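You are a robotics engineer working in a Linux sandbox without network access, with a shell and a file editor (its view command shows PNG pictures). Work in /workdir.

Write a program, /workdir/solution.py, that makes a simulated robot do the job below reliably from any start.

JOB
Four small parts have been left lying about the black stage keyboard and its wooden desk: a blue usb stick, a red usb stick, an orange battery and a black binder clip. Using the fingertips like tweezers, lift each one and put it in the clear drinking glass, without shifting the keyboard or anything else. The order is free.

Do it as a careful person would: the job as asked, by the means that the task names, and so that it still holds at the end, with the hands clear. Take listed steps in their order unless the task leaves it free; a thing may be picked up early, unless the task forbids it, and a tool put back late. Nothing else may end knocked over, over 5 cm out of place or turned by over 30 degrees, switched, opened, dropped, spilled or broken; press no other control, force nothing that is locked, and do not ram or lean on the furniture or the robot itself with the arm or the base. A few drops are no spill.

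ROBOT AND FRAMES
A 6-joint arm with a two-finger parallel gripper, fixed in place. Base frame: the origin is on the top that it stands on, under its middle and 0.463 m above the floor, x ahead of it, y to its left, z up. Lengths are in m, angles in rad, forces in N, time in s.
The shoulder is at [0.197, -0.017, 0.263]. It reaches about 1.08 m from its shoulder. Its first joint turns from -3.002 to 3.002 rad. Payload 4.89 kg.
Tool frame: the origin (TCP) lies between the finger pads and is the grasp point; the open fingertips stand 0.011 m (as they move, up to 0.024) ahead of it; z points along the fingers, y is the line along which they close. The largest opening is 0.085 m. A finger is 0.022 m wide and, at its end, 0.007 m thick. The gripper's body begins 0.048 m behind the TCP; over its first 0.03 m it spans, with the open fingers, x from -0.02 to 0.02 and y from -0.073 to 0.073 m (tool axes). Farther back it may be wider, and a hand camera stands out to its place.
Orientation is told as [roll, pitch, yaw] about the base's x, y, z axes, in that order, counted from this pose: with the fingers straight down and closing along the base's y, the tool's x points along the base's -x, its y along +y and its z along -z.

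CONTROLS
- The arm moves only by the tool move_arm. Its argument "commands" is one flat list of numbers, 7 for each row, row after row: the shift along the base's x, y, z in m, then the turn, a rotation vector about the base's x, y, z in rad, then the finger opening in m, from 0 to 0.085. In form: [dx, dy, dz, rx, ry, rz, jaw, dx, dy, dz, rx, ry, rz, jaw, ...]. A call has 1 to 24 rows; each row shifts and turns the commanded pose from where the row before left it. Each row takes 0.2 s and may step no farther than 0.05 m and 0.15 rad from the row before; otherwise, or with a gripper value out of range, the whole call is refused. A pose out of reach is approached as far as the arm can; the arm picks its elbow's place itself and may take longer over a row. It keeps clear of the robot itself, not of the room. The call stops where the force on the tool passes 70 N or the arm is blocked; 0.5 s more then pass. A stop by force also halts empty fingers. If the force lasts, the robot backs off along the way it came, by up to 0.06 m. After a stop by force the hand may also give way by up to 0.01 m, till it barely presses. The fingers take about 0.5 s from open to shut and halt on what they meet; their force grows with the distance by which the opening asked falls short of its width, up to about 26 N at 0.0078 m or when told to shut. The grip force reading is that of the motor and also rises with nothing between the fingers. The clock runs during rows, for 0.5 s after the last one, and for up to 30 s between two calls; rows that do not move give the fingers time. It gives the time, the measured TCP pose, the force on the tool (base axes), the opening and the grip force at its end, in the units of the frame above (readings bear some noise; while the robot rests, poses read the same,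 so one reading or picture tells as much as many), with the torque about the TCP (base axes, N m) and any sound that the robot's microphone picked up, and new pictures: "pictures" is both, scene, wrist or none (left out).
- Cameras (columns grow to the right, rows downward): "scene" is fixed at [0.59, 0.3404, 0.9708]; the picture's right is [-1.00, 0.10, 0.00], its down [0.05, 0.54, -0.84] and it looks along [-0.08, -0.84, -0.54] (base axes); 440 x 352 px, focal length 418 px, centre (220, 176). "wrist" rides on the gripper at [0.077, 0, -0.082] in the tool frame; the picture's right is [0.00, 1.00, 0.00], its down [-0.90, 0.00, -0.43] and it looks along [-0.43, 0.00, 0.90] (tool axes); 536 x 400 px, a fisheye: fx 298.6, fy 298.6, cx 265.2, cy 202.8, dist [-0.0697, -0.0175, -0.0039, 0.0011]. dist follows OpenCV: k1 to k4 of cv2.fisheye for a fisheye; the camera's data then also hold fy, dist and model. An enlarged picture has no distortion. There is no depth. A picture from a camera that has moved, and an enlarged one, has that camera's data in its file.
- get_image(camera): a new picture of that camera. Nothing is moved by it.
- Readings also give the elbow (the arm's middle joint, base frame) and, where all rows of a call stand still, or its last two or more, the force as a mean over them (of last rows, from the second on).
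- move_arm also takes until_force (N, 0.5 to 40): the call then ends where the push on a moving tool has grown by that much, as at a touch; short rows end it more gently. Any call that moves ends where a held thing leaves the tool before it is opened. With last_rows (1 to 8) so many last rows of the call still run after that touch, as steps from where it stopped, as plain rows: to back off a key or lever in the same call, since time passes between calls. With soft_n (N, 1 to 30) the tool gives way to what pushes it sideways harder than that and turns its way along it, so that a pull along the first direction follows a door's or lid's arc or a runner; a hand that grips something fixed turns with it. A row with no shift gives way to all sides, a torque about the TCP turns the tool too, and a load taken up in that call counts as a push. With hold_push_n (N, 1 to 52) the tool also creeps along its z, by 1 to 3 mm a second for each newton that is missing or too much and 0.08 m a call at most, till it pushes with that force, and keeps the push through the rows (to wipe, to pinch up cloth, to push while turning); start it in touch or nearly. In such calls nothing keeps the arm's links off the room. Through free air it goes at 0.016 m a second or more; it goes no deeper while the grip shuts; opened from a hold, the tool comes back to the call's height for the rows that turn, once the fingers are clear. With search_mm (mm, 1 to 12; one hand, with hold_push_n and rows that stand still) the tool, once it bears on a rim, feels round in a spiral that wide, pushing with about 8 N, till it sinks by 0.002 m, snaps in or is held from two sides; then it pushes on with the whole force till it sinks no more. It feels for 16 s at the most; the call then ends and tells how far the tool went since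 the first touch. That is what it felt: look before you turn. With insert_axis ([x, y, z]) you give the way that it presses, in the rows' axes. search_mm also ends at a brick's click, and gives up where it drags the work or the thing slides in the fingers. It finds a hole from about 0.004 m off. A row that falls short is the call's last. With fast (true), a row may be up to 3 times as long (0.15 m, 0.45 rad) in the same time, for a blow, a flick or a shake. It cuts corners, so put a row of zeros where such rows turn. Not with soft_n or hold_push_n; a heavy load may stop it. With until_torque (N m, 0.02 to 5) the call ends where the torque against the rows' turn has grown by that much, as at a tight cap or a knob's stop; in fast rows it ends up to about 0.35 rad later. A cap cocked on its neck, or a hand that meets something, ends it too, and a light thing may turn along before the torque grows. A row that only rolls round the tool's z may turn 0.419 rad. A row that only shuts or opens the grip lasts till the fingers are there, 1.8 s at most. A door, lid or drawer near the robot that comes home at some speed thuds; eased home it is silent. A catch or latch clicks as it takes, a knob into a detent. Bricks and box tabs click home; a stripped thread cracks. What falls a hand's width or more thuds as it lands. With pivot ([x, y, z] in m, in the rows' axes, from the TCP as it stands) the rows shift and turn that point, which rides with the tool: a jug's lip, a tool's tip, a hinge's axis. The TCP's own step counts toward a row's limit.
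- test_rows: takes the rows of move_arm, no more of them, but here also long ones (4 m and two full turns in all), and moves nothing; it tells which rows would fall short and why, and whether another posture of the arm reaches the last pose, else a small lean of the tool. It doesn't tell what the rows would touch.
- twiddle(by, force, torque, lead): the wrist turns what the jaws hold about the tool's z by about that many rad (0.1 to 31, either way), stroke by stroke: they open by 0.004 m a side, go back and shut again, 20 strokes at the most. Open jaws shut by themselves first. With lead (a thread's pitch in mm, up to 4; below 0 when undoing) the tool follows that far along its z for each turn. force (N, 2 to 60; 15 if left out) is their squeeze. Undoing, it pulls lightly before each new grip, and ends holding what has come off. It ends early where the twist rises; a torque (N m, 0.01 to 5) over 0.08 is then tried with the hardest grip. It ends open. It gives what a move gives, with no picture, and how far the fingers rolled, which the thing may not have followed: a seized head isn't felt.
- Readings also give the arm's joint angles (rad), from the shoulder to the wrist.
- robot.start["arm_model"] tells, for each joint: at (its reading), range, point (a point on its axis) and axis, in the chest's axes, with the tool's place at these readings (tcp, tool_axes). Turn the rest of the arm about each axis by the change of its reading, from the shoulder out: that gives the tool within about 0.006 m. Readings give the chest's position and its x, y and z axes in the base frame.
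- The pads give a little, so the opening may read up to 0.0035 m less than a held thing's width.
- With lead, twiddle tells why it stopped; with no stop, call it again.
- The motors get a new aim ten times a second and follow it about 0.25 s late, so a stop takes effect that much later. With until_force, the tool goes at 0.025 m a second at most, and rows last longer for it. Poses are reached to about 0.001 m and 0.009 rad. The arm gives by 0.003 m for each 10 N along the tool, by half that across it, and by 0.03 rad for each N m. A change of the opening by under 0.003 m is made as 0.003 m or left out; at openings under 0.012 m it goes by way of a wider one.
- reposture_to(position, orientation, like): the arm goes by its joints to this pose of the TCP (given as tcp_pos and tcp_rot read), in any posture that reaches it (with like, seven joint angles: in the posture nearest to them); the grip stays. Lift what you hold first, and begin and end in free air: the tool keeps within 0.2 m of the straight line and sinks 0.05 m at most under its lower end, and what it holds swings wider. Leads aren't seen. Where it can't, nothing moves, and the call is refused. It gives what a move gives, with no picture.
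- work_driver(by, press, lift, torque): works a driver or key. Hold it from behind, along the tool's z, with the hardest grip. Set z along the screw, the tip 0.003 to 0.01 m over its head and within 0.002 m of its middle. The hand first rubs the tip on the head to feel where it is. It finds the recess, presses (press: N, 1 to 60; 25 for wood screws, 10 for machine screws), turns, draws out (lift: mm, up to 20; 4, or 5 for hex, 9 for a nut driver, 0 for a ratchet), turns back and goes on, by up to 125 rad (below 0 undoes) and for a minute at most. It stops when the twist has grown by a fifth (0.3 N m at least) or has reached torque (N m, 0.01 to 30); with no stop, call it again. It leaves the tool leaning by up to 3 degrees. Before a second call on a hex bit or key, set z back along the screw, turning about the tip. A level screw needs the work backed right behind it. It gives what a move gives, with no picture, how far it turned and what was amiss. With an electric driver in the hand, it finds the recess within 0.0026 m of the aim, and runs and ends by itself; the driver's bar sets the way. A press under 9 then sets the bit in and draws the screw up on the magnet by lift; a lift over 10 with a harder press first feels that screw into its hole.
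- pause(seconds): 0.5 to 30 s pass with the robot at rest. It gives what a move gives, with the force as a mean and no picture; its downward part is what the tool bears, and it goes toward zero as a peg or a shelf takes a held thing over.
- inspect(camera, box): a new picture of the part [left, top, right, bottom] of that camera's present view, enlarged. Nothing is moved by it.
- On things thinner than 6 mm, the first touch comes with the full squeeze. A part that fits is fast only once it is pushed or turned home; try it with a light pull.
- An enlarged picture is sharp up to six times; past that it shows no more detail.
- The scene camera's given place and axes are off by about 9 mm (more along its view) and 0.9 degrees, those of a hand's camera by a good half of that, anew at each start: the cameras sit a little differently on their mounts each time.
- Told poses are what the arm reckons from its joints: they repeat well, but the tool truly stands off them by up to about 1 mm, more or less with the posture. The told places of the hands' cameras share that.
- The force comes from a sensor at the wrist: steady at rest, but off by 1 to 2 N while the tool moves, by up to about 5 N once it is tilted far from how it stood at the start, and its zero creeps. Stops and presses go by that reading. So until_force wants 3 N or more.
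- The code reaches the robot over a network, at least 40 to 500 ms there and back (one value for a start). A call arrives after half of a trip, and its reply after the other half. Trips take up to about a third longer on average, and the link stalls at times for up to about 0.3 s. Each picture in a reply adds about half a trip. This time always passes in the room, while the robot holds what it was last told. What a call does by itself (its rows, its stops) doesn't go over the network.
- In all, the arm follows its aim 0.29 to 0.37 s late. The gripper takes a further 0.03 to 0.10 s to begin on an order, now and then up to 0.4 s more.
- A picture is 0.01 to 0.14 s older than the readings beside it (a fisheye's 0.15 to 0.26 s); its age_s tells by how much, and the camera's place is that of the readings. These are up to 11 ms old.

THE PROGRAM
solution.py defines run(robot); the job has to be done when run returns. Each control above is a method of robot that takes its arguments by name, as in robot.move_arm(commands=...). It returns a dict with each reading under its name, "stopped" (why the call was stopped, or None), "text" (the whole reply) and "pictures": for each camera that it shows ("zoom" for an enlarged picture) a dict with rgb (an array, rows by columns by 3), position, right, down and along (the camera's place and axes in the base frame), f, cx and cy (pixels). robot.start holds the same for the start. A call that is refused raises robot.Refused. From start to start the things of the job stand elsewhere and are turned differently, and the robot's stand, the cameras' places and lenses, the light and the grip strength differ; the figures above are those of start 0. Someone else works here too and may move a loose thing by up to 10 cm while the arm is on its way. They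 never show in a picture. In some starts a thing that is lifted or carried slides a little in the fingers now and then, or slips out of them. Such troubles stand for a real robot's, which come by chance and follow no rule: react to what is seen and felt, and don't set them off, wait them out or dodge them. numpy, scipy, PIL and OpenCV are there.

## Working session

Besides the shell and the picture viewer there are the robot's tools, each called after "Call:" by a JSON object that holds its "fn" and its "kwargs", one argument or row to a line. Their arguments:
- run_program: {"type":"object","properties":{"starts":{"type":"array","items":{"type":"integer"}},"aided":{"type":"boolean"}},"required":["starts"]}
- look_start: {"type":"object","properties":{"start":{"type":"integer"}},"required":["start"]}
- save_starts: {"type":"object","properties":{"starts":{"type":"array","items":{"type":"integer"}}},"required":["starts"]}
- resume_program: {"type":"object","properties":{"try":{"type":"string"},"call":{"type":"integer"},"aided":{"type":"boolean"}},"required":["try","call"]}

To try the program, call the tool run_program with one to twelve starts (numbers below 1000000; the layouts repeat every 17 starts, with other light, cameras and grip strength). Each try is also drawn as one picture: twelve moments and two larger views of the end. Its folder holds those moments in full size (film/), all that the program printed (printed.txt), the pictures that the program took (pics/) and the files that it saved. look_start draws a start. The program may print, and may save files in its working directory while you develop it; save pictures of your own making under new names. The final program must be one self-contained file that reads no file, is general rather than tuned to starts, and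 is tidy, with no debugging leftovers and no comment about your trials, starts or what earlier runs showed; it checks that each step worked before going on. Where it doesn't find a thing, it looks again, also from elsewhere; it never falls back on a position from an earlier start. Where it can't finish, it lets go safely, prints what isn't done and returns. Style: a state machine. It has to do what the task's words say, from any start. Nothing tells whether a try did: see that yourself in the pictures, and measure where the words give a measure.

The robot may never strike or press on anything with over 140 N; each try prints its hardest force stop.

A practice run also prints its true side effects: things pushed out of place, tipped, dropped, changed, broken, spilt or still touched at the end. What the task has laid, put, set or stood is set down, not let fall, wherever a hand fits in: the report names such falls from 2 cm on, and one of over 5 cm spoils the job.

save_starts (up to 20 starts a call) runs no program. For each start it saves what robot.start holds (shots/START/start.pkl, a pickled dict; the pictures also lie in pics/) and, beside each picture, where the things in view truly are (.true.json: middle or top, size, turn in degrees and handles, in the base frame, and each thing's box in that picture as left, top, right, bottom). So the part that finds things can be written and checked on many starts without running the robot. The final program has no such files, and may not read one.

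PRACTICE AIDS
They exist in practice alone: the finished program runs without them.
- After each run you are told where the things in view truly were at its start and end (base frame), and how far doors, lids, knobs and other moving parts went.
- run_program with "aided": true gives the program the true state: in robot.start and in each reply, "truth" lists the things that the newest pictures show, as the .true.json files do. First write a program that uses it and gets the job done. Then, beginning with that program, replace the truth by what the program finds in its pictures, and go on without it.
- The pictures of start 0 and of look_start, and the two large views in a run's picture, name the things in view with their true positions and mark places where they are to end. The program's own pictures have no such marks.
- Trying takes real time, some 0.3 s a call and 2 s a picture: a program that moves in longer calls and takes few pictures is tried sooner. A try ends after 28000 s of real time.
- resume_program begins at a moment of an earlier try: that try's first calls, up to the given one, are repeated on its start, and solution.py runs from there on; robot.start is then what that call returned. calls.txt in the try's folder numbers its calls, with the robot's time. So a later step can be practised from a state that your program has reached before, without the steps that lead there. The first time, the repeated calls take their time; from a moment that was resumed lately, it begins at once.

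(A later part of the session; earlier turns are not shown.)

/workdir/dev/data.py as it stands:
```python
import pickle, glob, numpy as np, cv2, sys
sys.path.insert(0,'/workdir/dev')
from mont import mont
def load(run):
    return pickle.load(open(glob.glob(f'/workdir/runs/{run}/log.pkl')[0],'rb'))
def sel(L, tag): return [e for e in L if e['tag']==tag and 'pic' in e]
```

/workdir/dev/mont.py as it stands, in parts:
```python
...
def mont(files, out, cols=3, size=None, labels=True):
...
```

View /workdir/runs/007_start6/pics/005_zoom.png

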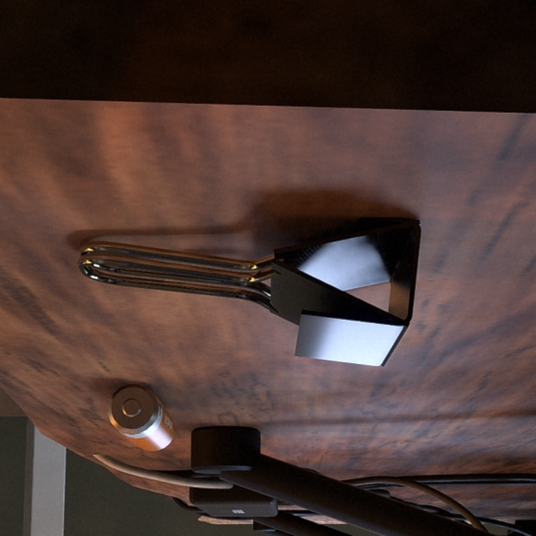

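View /workdir/runs/007_start6/pics/010_zoom.png

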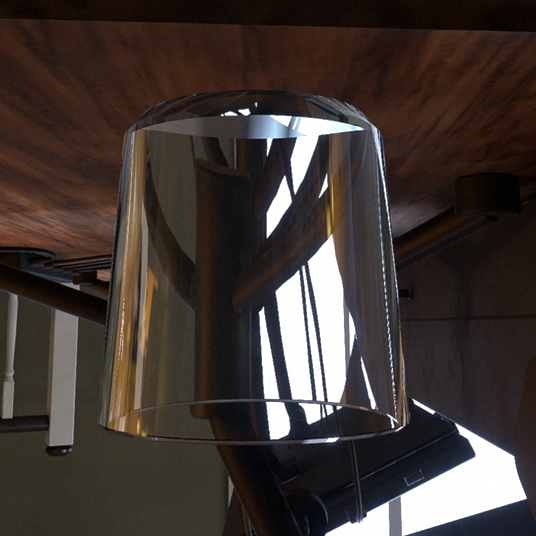

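View /workdir/start0/pics/000_scene.png

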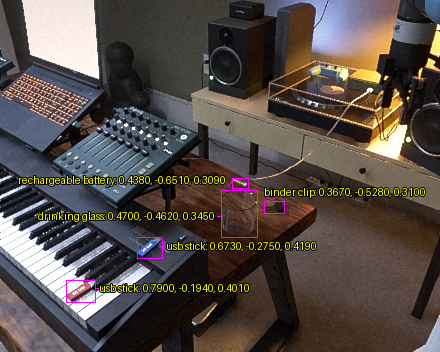

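```bash
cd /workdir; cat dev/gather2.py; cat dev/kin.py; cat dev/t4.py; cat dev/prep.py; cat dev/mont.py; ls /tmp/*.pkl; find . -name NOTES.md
```

```text
import numpy as np, cv2, pickle
from scipy.spatial.transform import Rotation as Rot
R0 = np.diag([-1., 1., -1.])
def Rof(rpy): return Rot.from_euler('xyz', rpy).as_matrix() @ R0
def Ryaw(yaw, tilt=0.0, roll=0.0):
    return Rot.from_euler('xyz', [roll, tilt, yaw]).as_matrix() @ R0
class Arm:
    def __init__(s, robot):
        s.r = robot; s.last = robot.start; s.jaw = 0.085; s.log = []
    @property
    def p(s): return np.array(s.last['tcp_pos'])
    @property
    def R(s): return Rof(s.last['tcp_rot'])
    def go(s, p=None, R=None, jaw=None, step=0.045, pictures=None, hold=0, **kw):
        p = s.p if p is None else np.array(p, float)
        R = s.R if R is None else R
        if jaw is not None: s.jaw = jaw
        d = p - s.p; w = Rot.from_matrix(R @ s.R.T).as_rotvec()
        n = max(1, int(np.ceil(max(np.linalg.norm(d) / step, np.linalg.norm(w) / 0.14))))
        rows = [list(d / n) + list(w / n) + [s.jaw]] * n + [[0] * 6 + [s.jaw]] * hold
        while rows:
            part, rows = rows[:24], rows[24:]
            k = dict(kw)
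            if pictures and not rows: k['pictures'] = pictures
            s.last = s.r.move_arm(commands=[float(x) for r in part for x in r], **k)
            if s.last['stopped']:
                print('stopped', s.last['time'], s.last['stopped'][:60]) if 'until_force' not in kw else 0; break
        return s.last
    def keep(s, reply, tag):
        for c, pic in reply['pictures'].items():
            s.log.append(dict(tag=tag, cam=c, pic=pic, p=s.p, R=s.R, w=s.last['grip_width']))
    def save(s): pickle.dump(s.log, open('log.pkl', 'wb'))
def project(pic, P):
    P = np.atleast_2d(P) - np.array(pic['position'])
    x, y, z = P @ np.array(pic['right']), P @ np.array(pic['down']), P @ np.array(pic['along'])
    if 'dist' in pic:
        r = np.hypot(x, y); t = np.arctan2(r, z); k = pic['dist']
        td = t * (1 + k[0] * t**2 + k[1] * t**4 + k[2] * t**6 + k[3] * t**8)
        return np.stack([pic['cx'] + pic['f'] * td * x / r, pic['cy'] + pic['fy'] * td * y / r], -1)
    return np.stack([pic['cx'] + pic['f'] * x / z, pic['cy'] + pic['f'] * y / z], -1)
def tip(w):
    y = 0.0376 - (0.085 - w) / 2
    return 0.011 + np.sqrt(0.05715**2 - y * y) - 0.04304
def run(robot):
    a = Arm(robot); th = {}; t0 = [0]
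    def learn(reply):
        tr = reply.get('truth') or []
        sticks = [t for t in tr if t['name'] == 'usb stick']
        for t in tr:
            n = {'rechargeable battery': 'battery', 'binder clip': 'clip', 'drinking glass': 'glass', 'usb stick': 'stick'}.get(t['name'])
            if n is None: continue
            if n == 'stick':
                if len(sticks) == 2: n = 'blue' if t is sticks[0] else 'red'
                else: n = min(('blue', 'red'), key=lambda k: np.linalg.norm(np.array(t['centre']) - (a.p if k == held[0] else th[k]['centre'])))
            if n in th and n != held[0] and n not in done and np.linalg.norm(np.array(t['centre']) - th[n]['centre']) > 0.003:
                print('MOVED', n, reply['time'] if 'time' in reply else a.last['time'], th[n]['centre'], th[n]['yaw'], '->', t['centre'], t['yaw'], t['tilt'], 'tcp', a.p)
            if n == held[0]:
                rel = a.R.T @ (np.array(t['centre']) - a.p)
                if np.linalg.norm(rel - rel0.setdefault(n, rel)) > 0.0016: rel0[n] = rel; print('   slid', n, a.last['time'], rel.round(4), t['tilt'], 'w', a.last['grip_width'], a.last['finger_force'])
            th[n] = t
    held = [None]; done = set(); rel0 = {}
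    def keep(r, tag):
        learn(r); a.keep(r, tag); a.log[-1]['truth'] = {k: dict(v) for k, v in th.items()}
    learn(robot.start); keep(robot.start, 'start')
    camT = np.array([0.077, 0, -0.082])
    def go(p=None, R=None, **k):
        r = a.go(p, R, **k)
        for x in r['text'].split('\n'):
            if any(s in x for s in ('sound', 'out of reach', 'heard', 'thud', 'left the')): print('  !!', r['time'], x[:130])
        return r
    def view(p, R, tag, **k):
        r = go(p, R, pictures='wrist', hold=2, **k); keep(r, tag); a.pic = r['pictures']['wrist']
    def zoom(P, half, tag):
        R = a.R; w = robot.start['pictures']['wrist']
        pic = dict(w, position=a.p + R @ camT, right=R @ [0, 1, 0], down=R @ [-.902, 0, -.431], along=R @ [-.431, 0, .902])
        uv = project(pic, P)[0]; h = half / np.linalg.norm(P - pic['position']) * 298.6
        box = [max(0, uv[0] - h), max(0, uv[1] - h), min(535, uv[0] + h), min(399, uv[1] + h)]
        keep(robot.inspect(camera='wrist', box=[int(b) for b in box]), tag)
    C = lambda n: np.array(th[n]['centre'])
    sc = robot.start['pictures']['scene']; P = sc['position'] + sc['along'] * (0.3 - sc['position'][2]) / sc['along'][2]
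    A0 = np.arctan2(P[1], P[0]); az = np.arctan2(a.p[1], a.p[0])
    pol = lambda r, az, z: [r * np.cos(az), r * np.sin(az), z]
    def Rout(az, lean, spin): return Ryaw(az, -lean) @ Rot.from_rotvec([0, 0, spin]).as_matrix()
    go(pol(0.52, az, 0.66), Ryaw(az))
    for d in (-0.35, -0.12, 0.12, 0.35):
        view(pol(0.54, A0 + d, 0.66), Rout(A0 + d, 0.1, 0), 'survey')
    view(pol(0.58, A0 + 0.3, 0.70), Rout(A0 + 0.3, 0.25, 1.5), 'survey')
    for i, d in enumerate((0.42, 0.28, 0.14, 0, -0.14, -0.28, -0.42)):
        view(pol(0.62 + 0.06 * (i % 2), A0 + d, 0.73), Rout(A0 + d, 0.44, 2.95), 'top')
    D = (C('glass') + C('clip') + C('battery')) / 3; D[2] = 0.302; az = np.arctan2(D[1], D[0])
    for spin, lean, back, z in ((2.2, 0.2, 0.08, 0.63), (1.1, 0.0, 0.08, 0.61), (0, -0.15, 0.06, 0.60), (-0.9, 0.0, 0.08, 0.60)):
        view([D[0] - back * np.cos(az), D[1] - back * np.sin(az), z], Rout(az, lean, spin), 'calib')
    Rg = Ryaw(-np.pi / 4); rim = 0.387
    # touch
    T = (C('battery') + C('clip')) / 2
    go([T[0], T[1], 0.46], Rg, jaw=0.018)
    for w in (0.018,):
        go([T[0], T[1], 0.302 + tip(w) + 0.008], Rg, jaw=w, hold=2)
        f0 = robot.pause(seconds=0.5)['ft_force']
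        r = go([T[0], T[1], 0.302 + tip(w) - 0.006], Rg, step=0.001, until_force=3)
        r2 = robot.pause(seconds=0.5)
        (lambda *a: 0)('touch', w, r['tcp_pos'], r['ft_force'], r2['tcp_pos'], r2['ft_force'], f0, 'tip', round(r2['tcp_pos'][2] - 0.302, 4), round(tip(w), 4))
        a.log.append(dict(tag='touch', w=w, p=np.array(r2['tcp_pos']), f=r2['ft_force'], f0=f0))
    go([T[0], T[1], 0.46], Rg)
    C0 = C('battery'); B0 = C('blue')
    for n, w in (('clip', 0.032), ('battery', 0.014), ('blue', 0.018), ('red', 0.018)):
      for attempt in range(4):
        def pose():
            t = th[n]; c = C(n); foot = t['foot_top_z'][0]
            if n == 'clip':
                d = np.radians(t['yaw'] + 90); c = c - 0.007 * np.array([np.cos(d), np.sin(d), 0]); yaw = t['yaw'] + 90; pref = -45
            elif n == 'battery': yaw = t['yaw']; pref = -45
            else: yaw = t['yaw'] + 90; foot = c[2] - 0.0035; pref = 20
            yaw = (yaw - pref + 90) % 180 - 90 + pref
            return c, foot, np.radians(yaw)
        def via(H):
            if n == 'battery': q = C0 + 0.10 * np.array([-1, 1, 0]) / 2**.5 + 0.03 * np.array([1, 1, 0]) / 2**.5
            elif n in ('blue', 'red'): q = B0 + 0.05 * np.array([-1, 1, 0]) / 2**.5
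            else: return
            go([q[0], q[1], H])
        c, foot, yaw = pose(); R = Ryaw(yaw); H = 0.48 if foot > 0.35 else 0.44
        go([a.p[0], a.p[1], max(a.p[2], 0.48 if foot > 0.35 else 0.45)])
        if attempt == 0: via(H)
        view([c[0], c[1], H], R, n + ' A', jaw=0.045 if n != 'clip' else 0.06); zoom(c, 0.05, n + ' Az')
        c2, _, _ = pose()
        if np.linalg.norm(c2 - c) > 0.004: continue
        side = np.array([-np.sin(yaw), np.cos(yaw), 0]); side *= -np.sign(side @ [1, -1, 0]); fw = np.array([np.cos(yaw), np.sin(yaw), 0])
        go(np.array([c[0], c[1], H]) + (0.06 * side if n != 'clip' else 0.06 * fw), R, hold=2); zoom(c, 0.05, n + ' Bz')
        go([c[0], c[1], H], R, jaw=w + 0.014)
        z = foot + 0.002 + tip(w)
        go([c[0], c[1], z + 0.03], R, hold=2); zoom(c, 0.045, n + ' Cz')
        c2, _, _ = pose()
        if np.linalg.norm(c2 - c) > 0.004: continue
        go([c[0], c[1], z], R, step=0.005, until_force=4)
        go(jaw=0, hold=3); held[0] = n; rel0.pop(n, 0)
        keep(robot.get_image(camera='wrist'), n + ' shut')
        view([c[0], c[1], H], R, n + ' lifted')
        if a.last['grip_width'] < 0.005: print('LOST', n); held[0] = None; keep(robot.get_image(camera='scene'), 'lost'); continue
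        G = C('glass'); via(H)
        view([G[0], G[1], H], Rg, n + ' overglass'); G = C('glass')
        if a.last['grip_width'] < 0.005: print('LOST', n); held[0] = None; keep(robot.get_image(camera='scene'), 'lost'); continue
        G = G + (Rg @ a.R.T @ (0.003 * np.array([np.cos(-np.pi / 4), np.sin(-np.pi / 4), 0]))) * (1 if n in ('red', 'blue') else 0)
        view([G[0], G[1], rim + tip(w) + 0.02], Rg, n + ' atrim')
        if a.last['grip_width'] < 0.005: print('LOST', n); held[0] = None; keep(robot.get_image(camera='scene'), 'lost'); continue
        go([G[0], G[1], rim - 0.015], Rg, step=0.005, until_force=3)
        go(jaw=w + 0.004, hold=3); held[0] = None; done.add(n)
        view([G[0], G[1], 0.45], Rg, n + ' out')
        break
    a.save()
import numpy as np, pickle
from scipy.spatial.transform import Rotation as Rot
from base import *
class Kin:
    def __init__(s, start):
        m = start['arm_model']; k = [i for i, a in enumerate(m['axis']) if np.linalg.norm(a) > .5]
        s.k = k; c = np.array(start['chest position'])
        s.at = np.array(m['at'])[k]; s.rng = np.array(m['range'])[k]
        s.pt = np.array(m['point'])[k] + c; s.ax = np.array(m['axis'])[k]; s.ax /= np.linalg.norm(s.ax, axis=1)[:, None]
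        s.tcp = np.array(m['tcp']) + c; s.Rt = np.array(m['tool_axes']).T
    def fk(s, q):
        R = np.eye(3); t = np.zeros(3); pts = []; axs = []
        for p, a, d in zip(s.pt, s.ax, q - s.at):
            pts.append(R @ p + t); axs.append(R @ a)
            Q = cv2.Rodrigues(a * d)[0]
            t = t + R @ (p - Q @ p); R = R @ Q
        return R @ s.tcp + t, R @ s.Rt, np.array(pts), np.array(axs)
    def ik(s, p, R, q=None):
        q = (s.at if q is None else q).copy()
        for i in range(100):
            P, Q, pts, axs = s.fk(q)
            e = np.r_[p - P, 0.3 * cv2.Rodrigues(R @ Q.T)[0].ravel()]
            if np.linalg.norm(e) < 2e-4: return q, True
            J = np.vstack([np.cross(axs, P - pts).T, 0.3 * axs.T])
            dq = np.linalg.solve(J.T @ J + 1e-4 * np.eye(6), J.T @ e)
            q = np.clip(q + dq * min(1, 0.3 / np.abs(dq).max()), s.rng[:, 0], s.rng[:, 1])
        return q, False
if __name__ == '__main__':
    st = pickle.load(open('../shots/0/start.pkl', 'rb')); K = Kin(st)
    q, ok = K.ik(np.array([0.7902, -0.1934, 0.5009]), Rof([0.004, 0.002, 0.789])); print(q, ok, K.fk(q)[2].round(3))
    for r in (0.3, 0.4, 0.5, 0.55, 0.6, 0.65, 0.7, 0.75, 0.8, 0.85, 0.9):
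        out = []
        for tilt in (-0.6, -0.3, 0, 0.2, 0.44):
            best = 0
            for z in np.arange(0.3, 1.0, 0.01):
                q, ok = K.ik(np.array([r * .707, -r * .707, z]), Ryaw(-np.pi / 4, tilt))
                if ok and q[2] > 0.2: best = z
            out.append(round(best, 2))
        print(r, [float(o) for o in out])
from data import *; from vis import *; import os
from scipy import ndimage as ni
ims=[]
for d in sorted(glob.glob('/workdir/runs/005_*')):
    n=os.path.basename(d); L=load(n); D=pickle.load(open(f'/tmp/prep_{n}.pkl','rb')); View.mount=D['m']; pts=D['pts']
    V=[View(e['pic'],e['p'],e['R'],e['w']) for e in sel(L,'survey')+sel(L,'top')+sel(L,'calib')]
    z=pts[:,2]; desk=np.median(z[np.abs(z-0.302)<0.005])
    o=np.array([0.2,-0.85]); c=0.004; N=(175,185)
    k=(z>desk-0.015)&(z<desk+0.16); ij=np.floor((pts[k,:2]-o)/c).astype(int); ok=((ij>=0)&(ij<N)).all(1); idx=ij[ok,0]*N[1]+ij[ok,1]; zz=z[k][ok]
    order=np.lexsort((zz,idx)); u,st,cnt=np.unique(idx[order],return_index=True,return_counts=True); H=np.full(N,np.nan); H.flat[u]=zz[order][st+cnt//2]
    dist,near=ni.distance_transform_edt(np.isnan(H),return_indices=True); Hf=ni.median_filter(H[tuple(near)],3)
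    Hh=cv2.resize(Hf,None,fx=2,fy=2); ii,jj=np.mgrid[:Hh.shape[0],:Hh.shape[1]]; P=np.stack([o[0]+(ii+.5)*c/2,o[1]+(jj+.5)*c/2,Hh+0.003],-1)
    st=[]
    for v in V:
        m=v.clear(); hi=np.rint(v.project(pts[z>desk+0.16])).astype(int); hi=hi[((hi>=0)&(hi<(536,400))).all(1)]; occ=np.zeros_like(m); occ[hi[:,1],hi[:,0]]=1; m[cv2.dilate(occ,np.ones((7,7)))>0]=0
        uv=v.project(P).astype(np.float32); im=cv2.remap(v.rgb,uv,None,cv2.INTER_LINEAR).astype(np.float32); D_=P-v.p
        im[(cv2.remap(m,uv,None,cv2.INTER_NEAREST)==0)|(np.hypot(D_[...,0],D_[...,1])>-D_[...,2]*0.9)]=np.nan; st.append(im)
    M=np.nan_to_num(np.nanmedian(st,0)); M[cv2.resize(dist,None,fx=2,fy=2)>2.5]*=0.3
    ims.append(M.astype(np.uint8))
mont(ims,'../pics/a.png',4)
from data import *; from vis import *; import os
for d in sorted(glob.glob('/workdir/runs/00[45]_*')):
    n=os.path.basename(d); L=load(n); View.mount=np.zeros(6)
    V=[View(e['pic'],e['p'],e['R'],e['w']) for e in sel(L,'survey')+sel(L,'top')+sel(L,'calib')]
    T=tracks(V); m,X=calibrate(V,*T); [v.correct(m) for v in V]; pts,col=cloud(V)
    pickle.dump(dict(m=m,X=X,T=T,pts=pts.astype(np.float32),col=col),open(f'/tmp/prep_{n}.pkl','wb'))
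import sys
from PIL import Image, ImageDraw
import os
def mont(files, out, cols=3, size=None, labels=True):
    ims=[Image.open(f).convert('RGB') if isinstance(f,str) else Image.fromarray(f) for f in files]
    if size: ims=[im.resize((size,int(im.size[1]*size/im.size[0])),Image.LANCZOS) for im in ims]
    w=max(i.size[0] for i in ims); h=max(i.size[1] for i in ims)
    rows=(len(ims)+cols-1)//cols
    M=Image.new('RGB',(w*cols,h*rows)); d=ImageDraw.Draw(M)
    for i,im in enumerate(ims):
        M.paste(im,((i%cols)*w,(i//cols)*h))
        if labels is True and isinstance(files[i],str): d.text(((i%cols)*w+3,(i//cols)*h+3),os.path.basename(files[i]),fill=(0,255,0))
        elif isinstance(labels,list): d.text(((i%cols)*w+3,(i//cols)*h+3),str(labels[i]),fill=(0,255,0))
    M.save(out)
if __name__=='__main__':
    mont(sys.argv[3:],sys.argv[1],int(sys.argv[2]))
/tmp/prep_004_start1.pkl
/tmp/prep_004_start2.pkl
/tmp/prep_004_start3.pkl
/tmp/prep_004_start4.pkl
/tmp/prep_004_start5.pkl
/tmp/prep_004_start7.pkl
/tmp/prep_005_start10.pkl
/tmp/prep_005_start13.pkl
/tmp/prep_005_start14.pkl
/tmp/prep_005_start15.pkl
/tmp/prep_005_start19.pkl
/tmp/prep_005_start6.pkl
/tmp/prep_005_start8.pkl
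/tmp/prep_005_start9.pkl
./NOTES.md
```

```bash
cd /workdir/dev; mkdir -p ../pics; python -c "
from data import *
L=load('005_start9')
print([(e['tag'],e.get('cam')) for e in L])
E=sel(L,'survey')+sel(L,'top')+sel(L,'calib')
mont([e['pic']['rgb'] for e in E],'../pics/a.png',4,size=440)
"; python t4.py 2>/dev/null; mv ../pics/a.png ../pics/b.png; python -c "
from data import *
L=load('005_start9')
E=sel(L,'survey')+sel(L,'top')+sel(L,'calib')
mont([e['pic']['rgb'] for e in E],'../pics/a.png',4,size=440)
"
```

```text
[('start', 'scene'), ('start', 'wrist'), ('survey', 'wrist'), ('survey', 'wrist'), ('survey', 'wrist'), ('survey', 'wrist'), ('survey', 'wrist'), ('top', 'wrist'), ('top', 'wrist'), ('top', 'wrist'), ('top', 'wrist'), ('top', 'wrist'), ('top', 'wrist'), ('top', 'wrist'), ('calib', 'wrist'), ('calib', 'wrist'), ('calib', 'wrist'), ('calib', 'wrist'), ('touch', None), ('clip A', 'wrist'), ('clip Az', 'zoom'), ('clip Bz', 'zoom'), ('clip Cz', 'zoom'), ('clip shut', 'wrist'), ('clip lifted', 'wrist'), ('clip overglass', 'wrist'), ('clip atrim', 'wrist'), ('clip out', 'wrist'), ('battery A', 'wrist'), ('battery Az', 'zoom'), ('battery Bz', 'zoom'), ('battery Cz', 'zoom'), ('battery shut', 'wrist'), ('battery lifted', 'wrist'), ('battery overglass', 'wrist'), ('battery atrim', 'wrist'), ('battery out', 'wrist'), ('blue A', 'wrist'), ('blue Az', 'zoom'), ('blue Bz', 'zoom'), ('blue Cz', 'zoom'), ('blue shut', 'wrist'), ('blue lifted', 'wrist'), ('blue overglass', 'wrist'), ('blue atrim', 'wrist'), ('blue out', 'wrist'), ('red A', 'wrist'), ('red Az', 'zoom'), ('red Bz', 'zoom'), ('red Cz', 'zoom'), ('red shut', 'wrist'), ('red lifted', 'wrist'), ('red overglass', 'wrist'), ('red atrim', 'wrist'), ('red out', 'wrist')]
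```

View /workdir/pics/a.png

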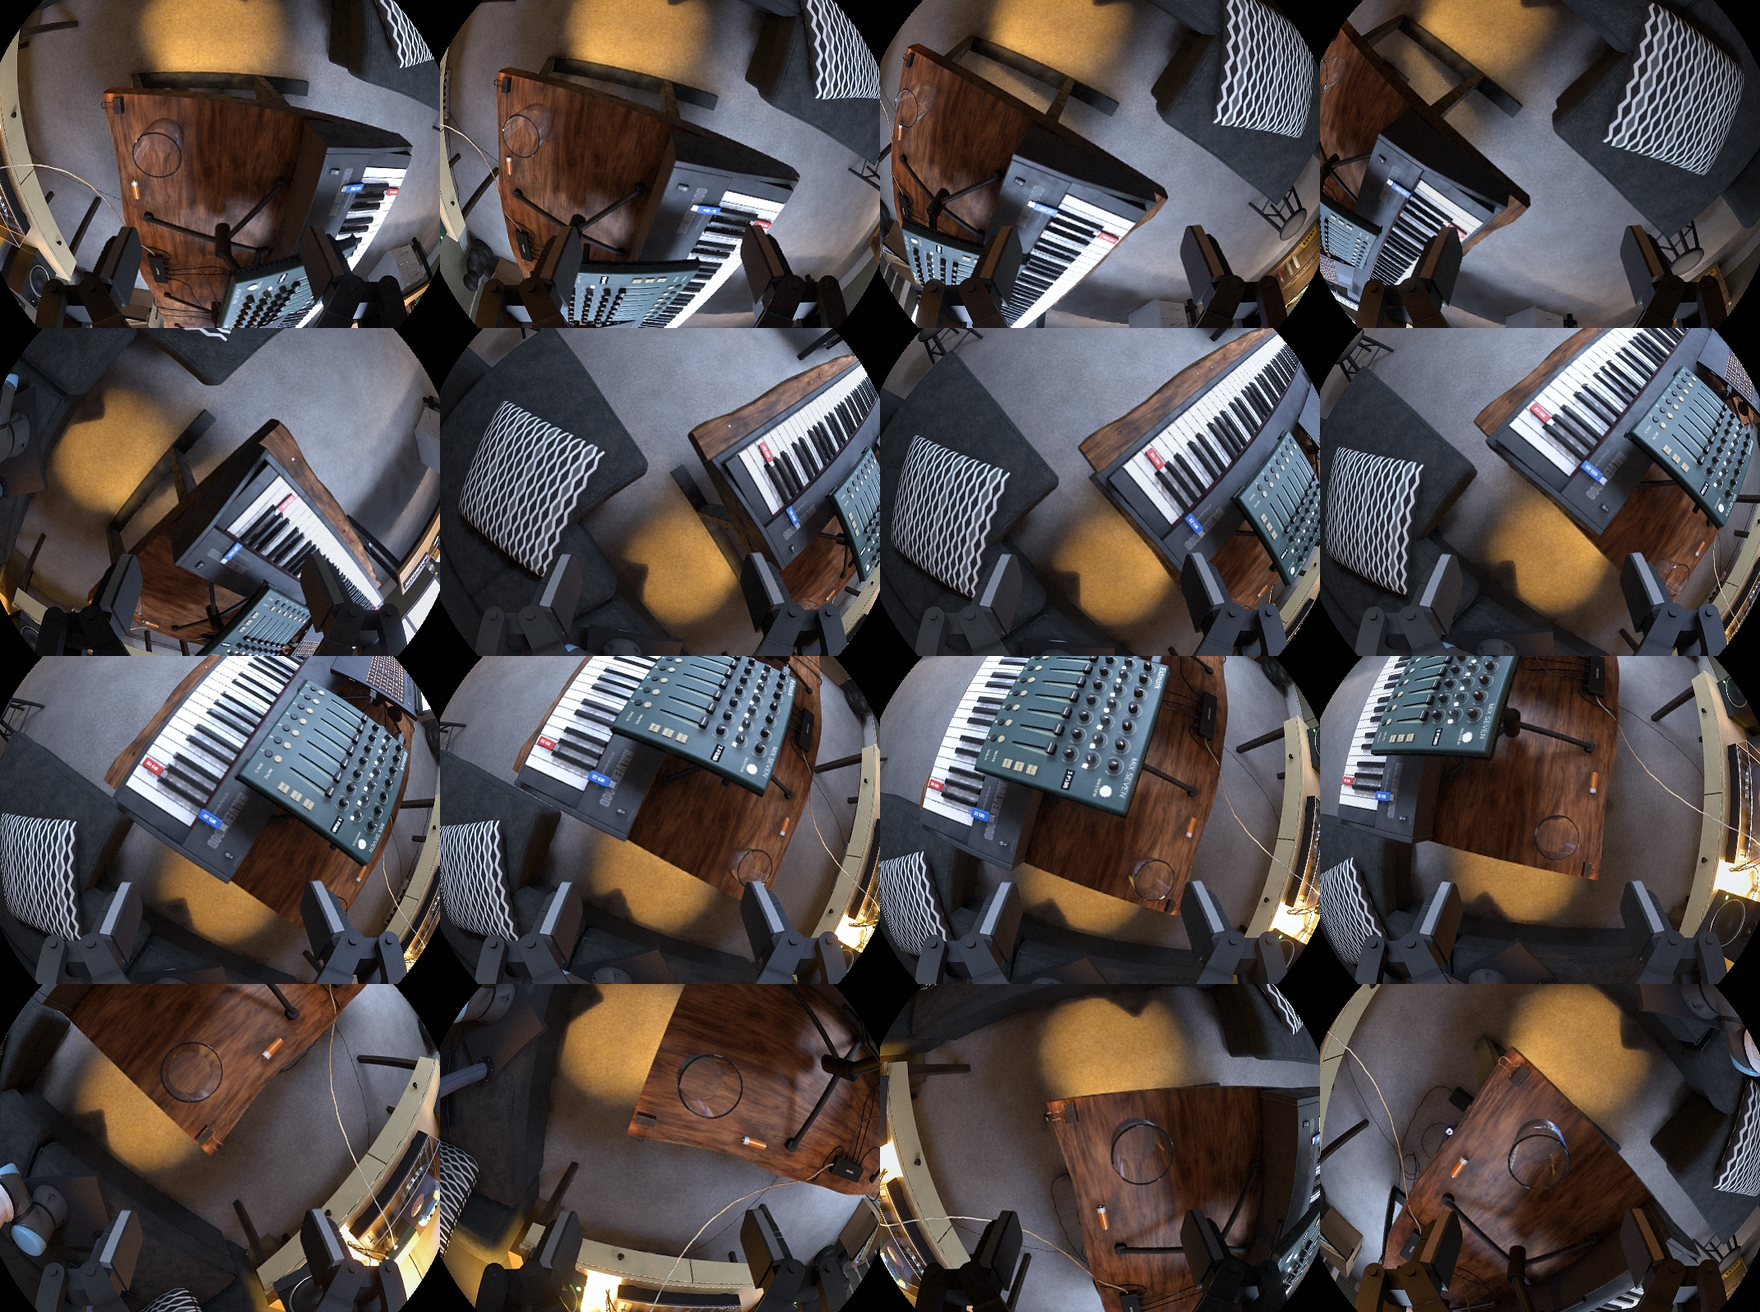

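View /workdir/pics/b.png

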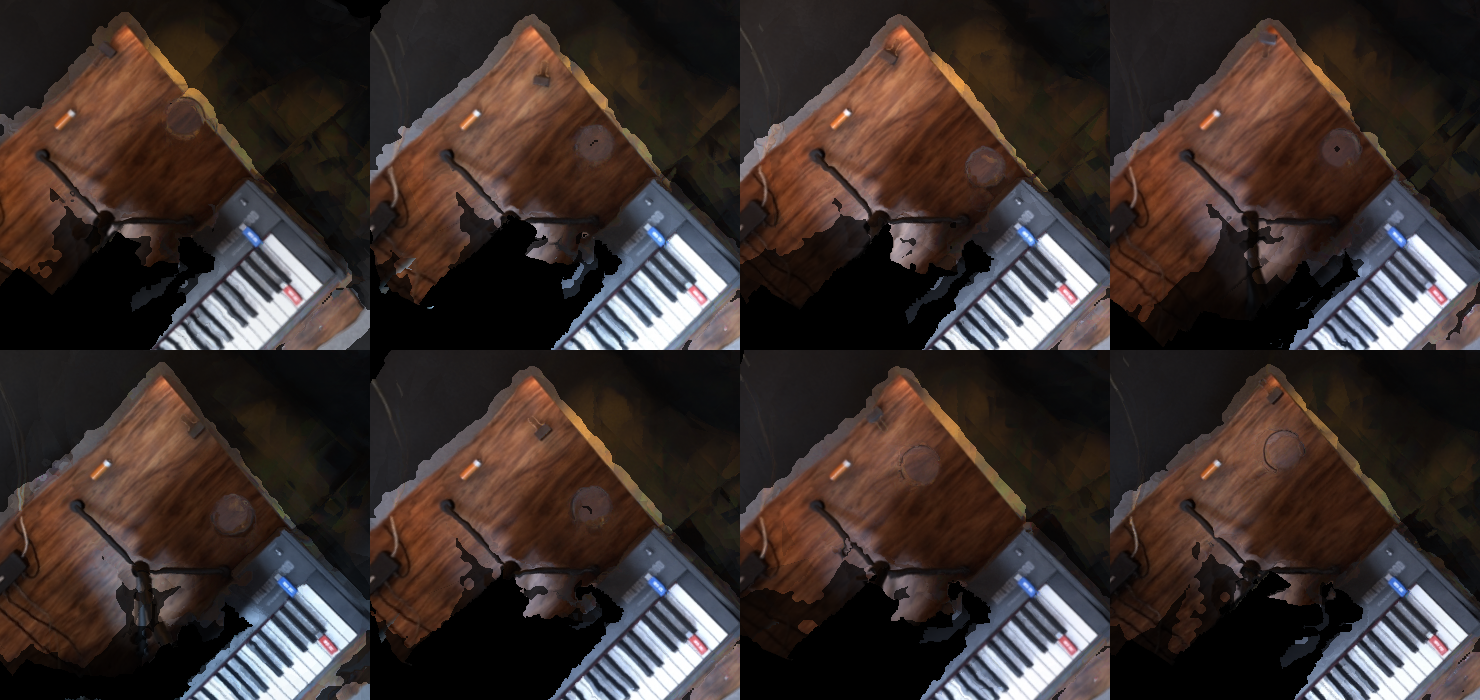

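```bash
cd /workdir/dev; python -c "
from data import *
import os
runs=[os.path.basename(d) for d in sorted(glob.glob('/workdir/runs/00[45]_*'))]
ims=[];lab=[]
for n in runs:
    L=load(n)
    for t in ('clip Az','clip Bz'):
        e=sel(L,t)[-1]; ims.append(e['pic']['rgb']); lab.append(n[4:]+' '+t)
mont(ims,'../pics/a.png',7,size=250,labels=lab)
ims=[];lab=[]
for n in runs[6:13]:
    L=load(n)
    for t in ('battery Az','blue Az','red Az','blue Bz'):
        e=sel(L,t)[-1]; ims.append(e['pic']['rgb']); lab.append(n[4:]+' '+t)
ims=[ims[4*i+j] for j in range(4) for i in range(7)]; lab=[lab[4*i+j] for j in range(4) for i in range(7)]
mont(ims,'../pics/b.png',7,size=250,labels=lab)
"
```

```text
(no output)
```

View /workdir/pics/a.png

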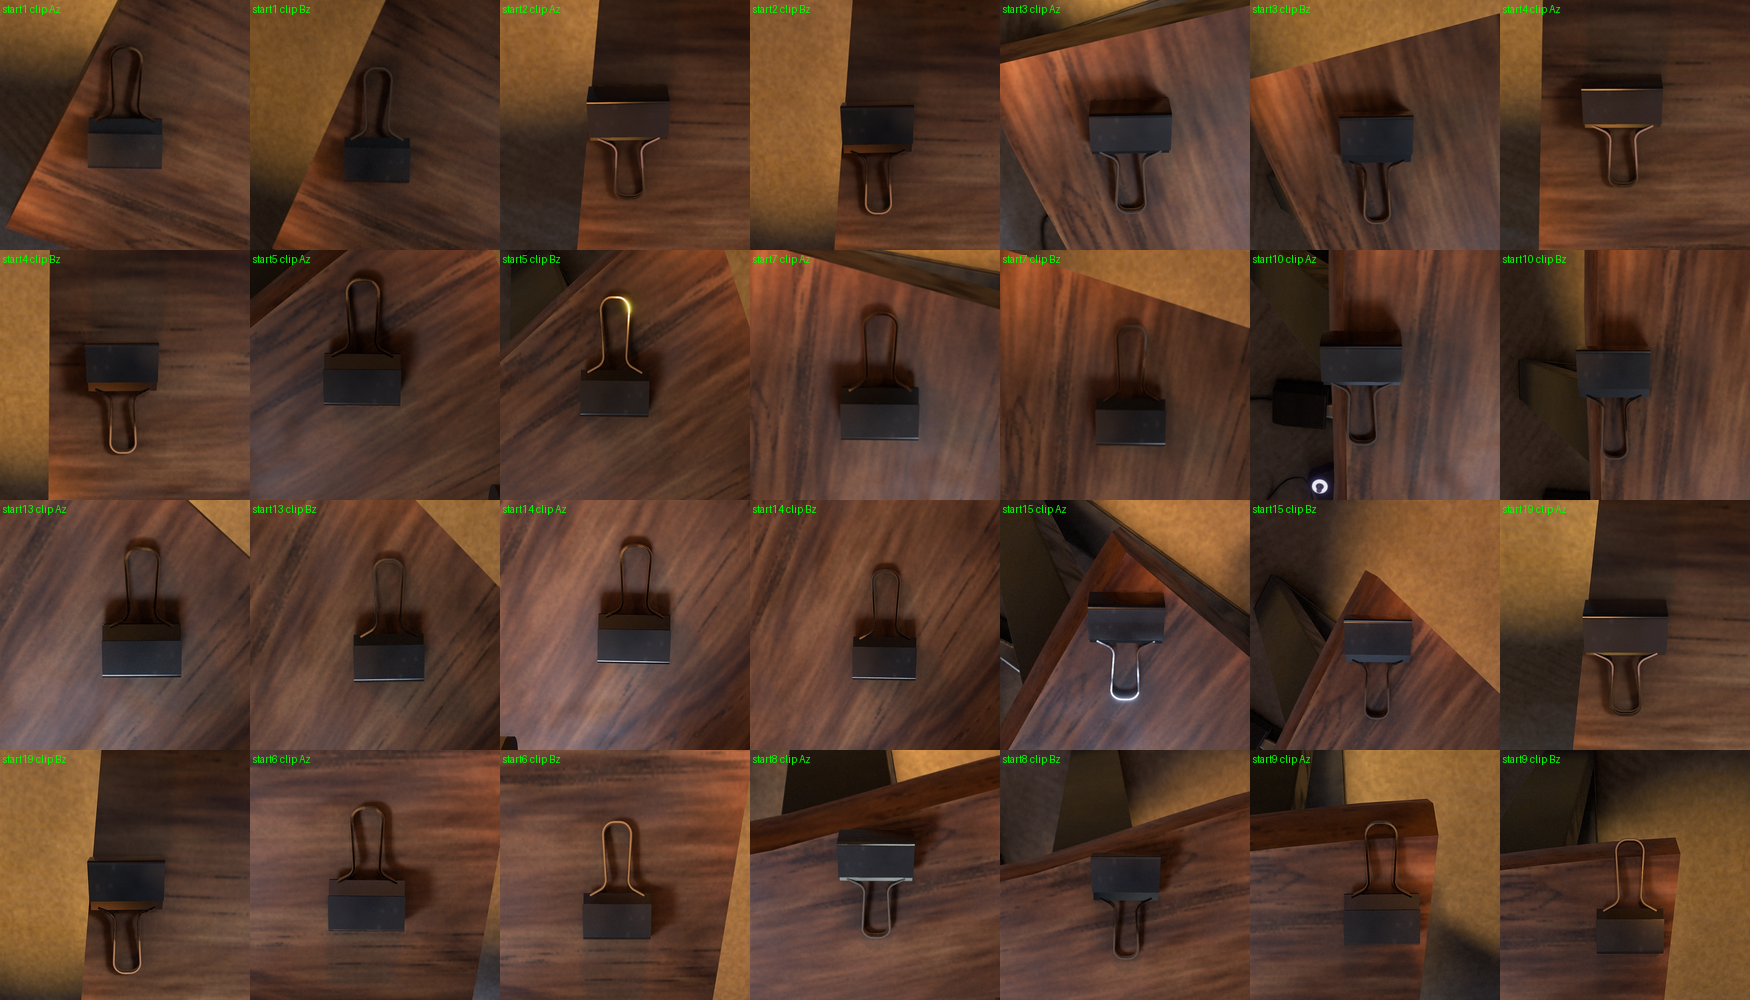

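View /workdir/pics/b.png

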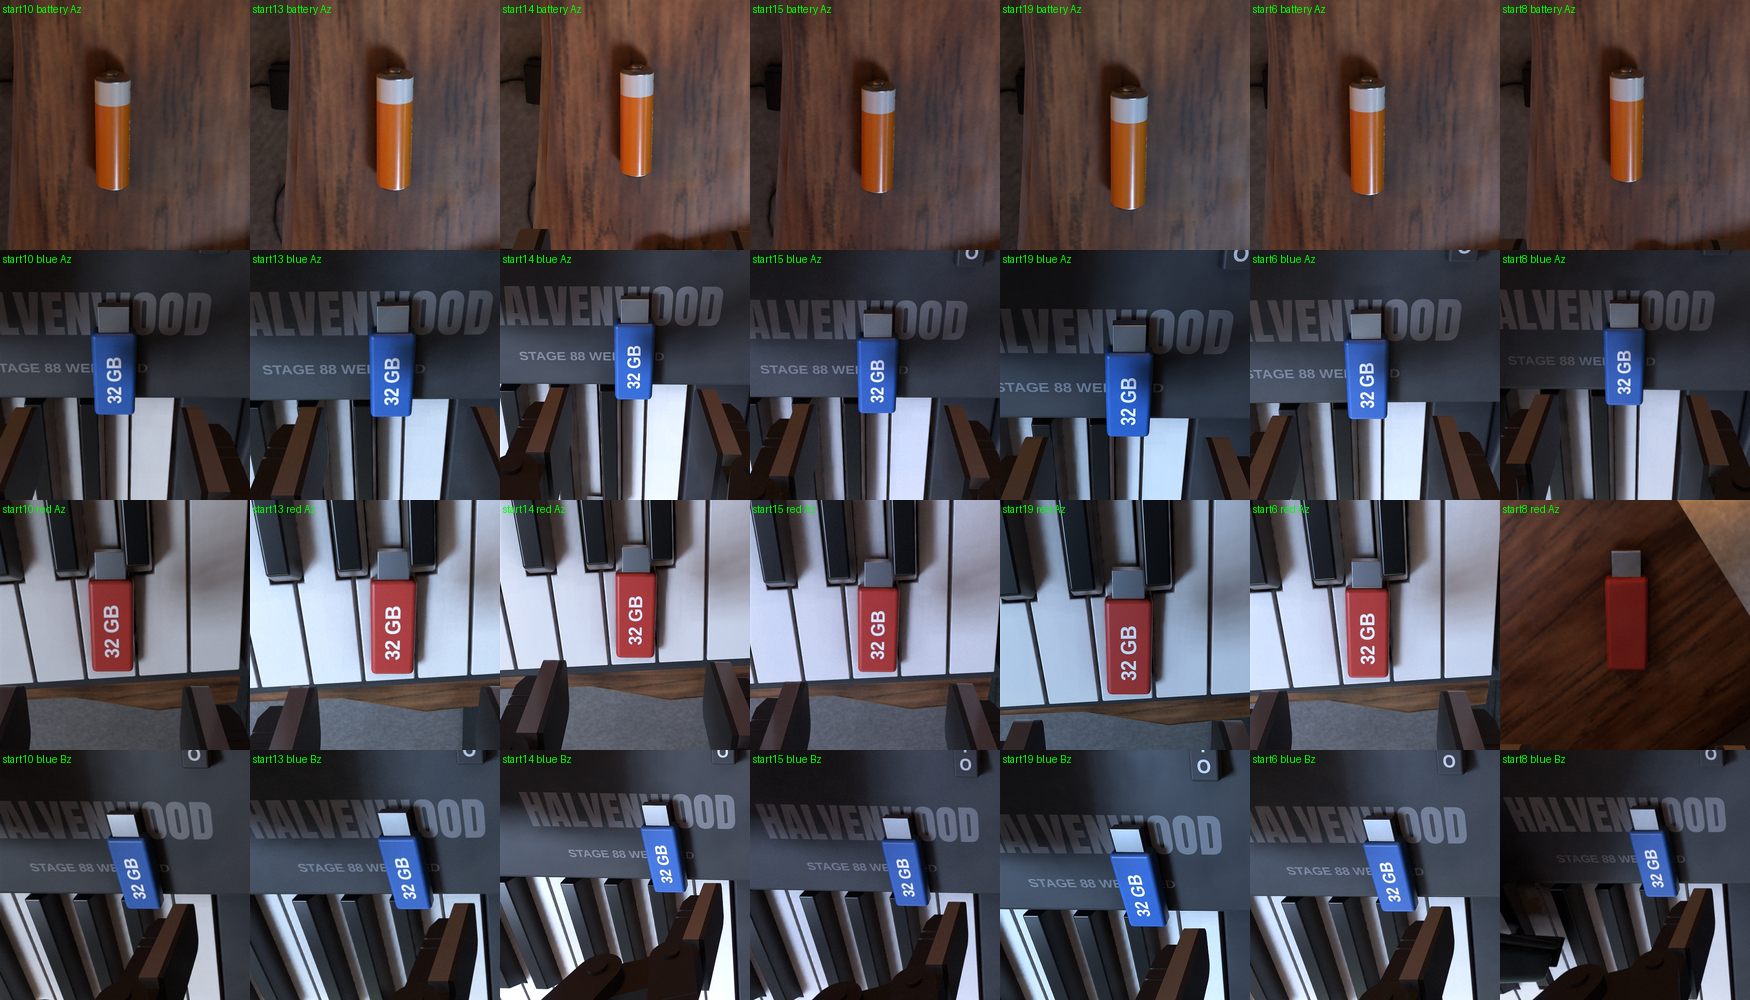

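```bash
cd /workdir; grep -H "slid\|LOST\|MOVED\|!!" runs/00[45]_*/printed.txt | cut -c1-220; head -30 runs/005_start9/calls.txt | cut -c1-200; cat runs/005_start9/pics/$(ls runs/005_start9/pics | grep zoom.json | head -1)
```

```text
runs/004_start1/printed.txt:MOVED clip 65.8 [0.451, -0.425, 0.412] 45.0 -> [0.449, -0.424, 0.318] 47.0 0 tcp [ 0.4549 -0.4291  0.45  ]
runs/004_start1/printed.txt:MOVED battery 90.7 [0.455, -0.429, 0.413] 135.0 -> [0.448, -0.425, 0.327] 135.0 47 tcp [ 0.4547 -0.4285  0.4498]
runs/004_start1/printed.txt:MOVED blue 118.0 [0.458, -0.431, 0.408] 45.0 -> [0.468, -0.411, 0.326] -95.0 72 tcp [ 0.4564 -0.4302  0.4494]
runs/004_start1/printed.txt:MOVED red 145.1 [0.457, -0.43, 0.408] 45.0 -> [0.462, -0.415, 0.329] -98.0 75 tcp [ 0.4575 -0.4296  0.4498]
runs/004_start2/printed.txt:MOVED clip 63.7 [0.533, -0.391, 0.413] -135.0 -> [0.533, -0.391, 0.318] -138.0 0 tcp [ 0.5274 -0.3846  0.45  ]
runs/004_start2/printed.txt:MOVED battery 88.7 [0.529, -0.385, 0.412] 135.0 -> [0.536, -0.39, 0.327] 131.0 19 tcp [ 0.5277 -0.3848  0.4496]
runs/004_start2/printed.txt:MOVED blue 114.3 [0.53, -0.387, 0.409] 45.0 -> [0.516, -0.402, 0.32] 53.0 90 tcp [ 0.5308 -0.387   0.4501]
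runs/004_start2/printed.txt:MOVED red 139.7 [0.53, -0.387, 0.408] 45.0 -> [0.531, -0.388, 0.34] 45.0 104 tcp [ 0.5297 -0.3871  0.4501]
runs/004_start3/printed.txt:MOVED clip 59.0 [0.424, -0.43, 0.413] -135.0 -> [0.424, -0.431, 0.318] -135.0 0 tcp [ 0.419  -0.4262  0.4505]
runs/004_start3/printed.txt:  !! 63.5 out of reach, approached as far as the arm can: row 2 (row 2: joint 3 at its end (1 is at the shoulder); short by 0.011 m and 0.0 rad)
runs/004_start3/printed.txt:MOVED battery 81.9 [0.419, -0.426, 0.413] 135.0 -> [0.425, -0.433, 0.327] 137.0 33 tcp [ 0.4188 -0.4253  0.4506]
runs/004_start3/printed.txt:MOVED blue 107.4 [0.421, -0.427, 0.409] 45.0 -> [0.424, -0.43, 0.339] 45.0 104 tcp [ 0.4214 -0.4282  0.4495]
runs/004_start3/printed.txt:MOVED red 132.8 [0.421, -0.428, 0.409] 45.0 -> [0.423, -0.429, 0.348] 45.0 104 tcp [ 0.4206 -0.4276  0.4496]
runs/004_start4/printed.txt:MOVED clip 73.5 [0.509, -0.351, 0.414] -135.0 -> [0.51, -0.352, 0.318] -135.0 0 tcp [ 0.5032 -0.3465  0.4493]
runs/004_start4/printed.txt:MOVED battery 102.4 [0.504, -0.347, 0.412] 135.0 -> [0.51, -0.354, 0.327] 133.0 14 tcp [ 0.5041 -0.3466  0.4505]
runs/004_start4/printed.txt:MOVED blue 133.0 [0.506, -0.348, 0.407] 45.0 -> [0.507, -0.349, 0.34] 45.0 104 tcp [ 0.506  -0.3491  0.4499]
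runs/004_start4/printed.txt:MOVED red 163.1 [0.507, -0.348, 0.408] 45.0 -> [0.51, -0.351, 0.347] 45.0 104 tcp [ 0.5056 -0.3494  0.4497]
runs/004_start5/printed.txt:  !! 0.9 out of reach, approached as far as the arm can: row 1 (row 1: the arm would meet the robot's body; short by 0.028 m and 0.0 rad)
runs/004_start5/printed.txt:  !! 16.8 out of reach, approached as far as the arm can: row 4 (row 4: joint 3 at its end (1 is at the shoulder); short by 0.002 m and 0.07 rad)
runs/004_start5/printed.txt:MOVED clip 64.0 [0.484, -0.467, 0.413] 44.0 -> [0.484, -0.469, 0.318] 45.0 0 tcp [ 0.4889 -0.4725  0.4496]
runs/004_start5/printed.txt:  !! 68.6 out of reach, approached as far as the arm can: row 1 (row 1: joint 3 at its end (1 is at the shoulder); short by 0.03 m and 0.0 rad)
runs/004_start5/printed.txt:MOVED battery 88.1 [0.489, -0.474, 0.41] 135.0 -> [0.48, -0.469, 0.327] 130.0 14 tcp [ 0.4894 -0.4724  0.4498]
runs/004_start5/printed.txt:MOVED blue 115.0 [0.491, -0.475, 0.409] 45.0 -> [0.502, -0.457, 0.326] -103.0 72 tcp [ 0.4912 -0.4751  0.4499]
runs/004_start5/printed.txt:MOVED red 141.3 [0.491, -0.474, 0.408] 45.0 -> [0.497, -0.461, 0.33] -101.0 71 tcp [ 0.491  -0.4746  0.4499]
runs/004_start7/printed.txt:  !! 1.5 out of reach, approached as far as the arm can: row 2 (row 2: the arm would meet the robot's body; short by 0.027 m and 0.0 rad)
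runs/004_start7/printed.txt:MOVED clip 81.5 [0.449, -0.463, 0.413] 45.0 -> [0.454, -0.46, 0.318] 50.0 0 tcp [ 0.4542 -0.4686  0.4499]
runs/004_start7/printed.txt:  !! 88.3 out of reach, approached as far as the arm can: row 1 (row 1: joint 3 at its end (1 is at the shoulder); short by 0.03 m and 0.0 rad)
runs/004_start7/printed.txt:MOVED battery 114.1 [0.454, -0.467, 0.412] 135.0 -> [0.452, -0.465, 0.328] 132.0 15 tcp [ 0.4543 -0.4678  0.4494]
runs/004_start7/printed.txt:MOVED blue 149.8 [0.457, -0.47, 0.409] 45.0 -> [0.454, -0.469, 0.34] 46.0 75 tcp [ 0.4558 -0.4695  0.4497]
runs/004_start7/printed.txt:MOVED blue 185.6 [0.454, -0.469, 0.34] 46.0 -> [0.451, -0.467, 0.339] 47.0 77 tcp [ 0.4562 -0.4702  0.4494]
runs/004_start7/printed.txt:MOVED red 185.6 [0.457, -0.47, 0.409] 45.0 -> [0.446, -0.464, 0.346] 47.0 76 tcp [ 0.4562 -0.4702  0.4494]
runs/004_start7/printed.txt:MOVED battery 185.6 [0.452, -0.465, 0.328] 132.0 -> [0.448, -0.461, 0.326] 132.0 14 tcp [ 0.4562 -0.4702  0.4494]
runs/005_start10/printed.txt:   slid blue 109.3 [0.0011 0.0001 0.025 ] 97 w 0.018 31.6
runs/005_start13/printed.txt:   slid blue 121.0 [-0.0007  0.0005  0.0249] 97 w 0.0179 40.8
runs/005_start14/printed.txt:MOVED clip 54.8 [0.301, -0.544, 0.31] 58.0 -> [0.379, -0.518, 0.31] 76.0 0 tcp [ 0.307  -0.5478  0.3588]
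runs/005_start8/printed.txt:MOVED glass 53.4 [0.432, -0.487, 0.345] -4.0 -> [0.52, -0.524, 0.345] -9.0 0 tcp [ 0.3857 -0.5419  0.4407]
runs/005_start8/printed.txt:   slid clip 65.7 [-0.0067  0.0001  0.0202] 3 w 0.032 42.5
runs/005_start8/printed.txt:  !! 104.0 heard: click, click
runs/005_start8/printed.txt:  !! 152.2 heard: thud
runs/005_start8/printed.txt:  !! 152.2 stopped in row 8: the held thing left the tool; the commanded pose is now the measured one
runs/005_start8/printed.txt:   slid red 152.2 [0.0431 0.0492 0.1666] 88 w 0.0 34.8
runs/005_start8/printed.txt:LOST red
runs/005_start8/printed.txt:MOVED red 152.2 [0.533, -0.362, 0.313] -81.0 -> [0.53, -0.354, 0.306] -85.0 89 tcp [ 0.5629 -0.4203  0.4795]
runs/005_start8/printed.txt:   slid red 170.1 [0.005  0.0004 0.0227] 90 w 0.018 43.7
1 1.7 s move_arm
2 3.4 s move_arm
3 5.2 s move_arm
4 7.1 s move_arm
5 9.0 s move_arm
6 12.7 s move_arm
7 16.0 s move_arm
8 17.9 s move_arm
9 19.8 s move_arm
10 21.7 s move_arm
11 23.5 s move_arm
12 25.4 s move_arm
13 27.3 s move_arm
14 29.6 s move_arm
15 32.5 s move_arm
16 35.4 s move_arm
17 38.1 s move_arm
18 40.1 s move_arm
19 42.0 s move_arm
20 43.1 s pause
21 44.9 s move_arm
22 46.1 s pause
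23 47.5 s move_arm
24 48.5 s move_arm
25 52.1 s move_arm
26 52.4 s inspect
27 54.1 s move_arm
28 54.2 s inspect
29 55.5 s move_arm
30 57.1 s move_arm
{"position": [0.229, -0.5804, 0.5206], "right": [-0.693, 0.721, -0.0007], "down": [0.6499, 0.6251, 0.4324], "along": [0.3121, 0.2991, -0.9018], "f": 1135.4, "cx": 268.6, "cy": 389.5, "age_s": 0.204}
```

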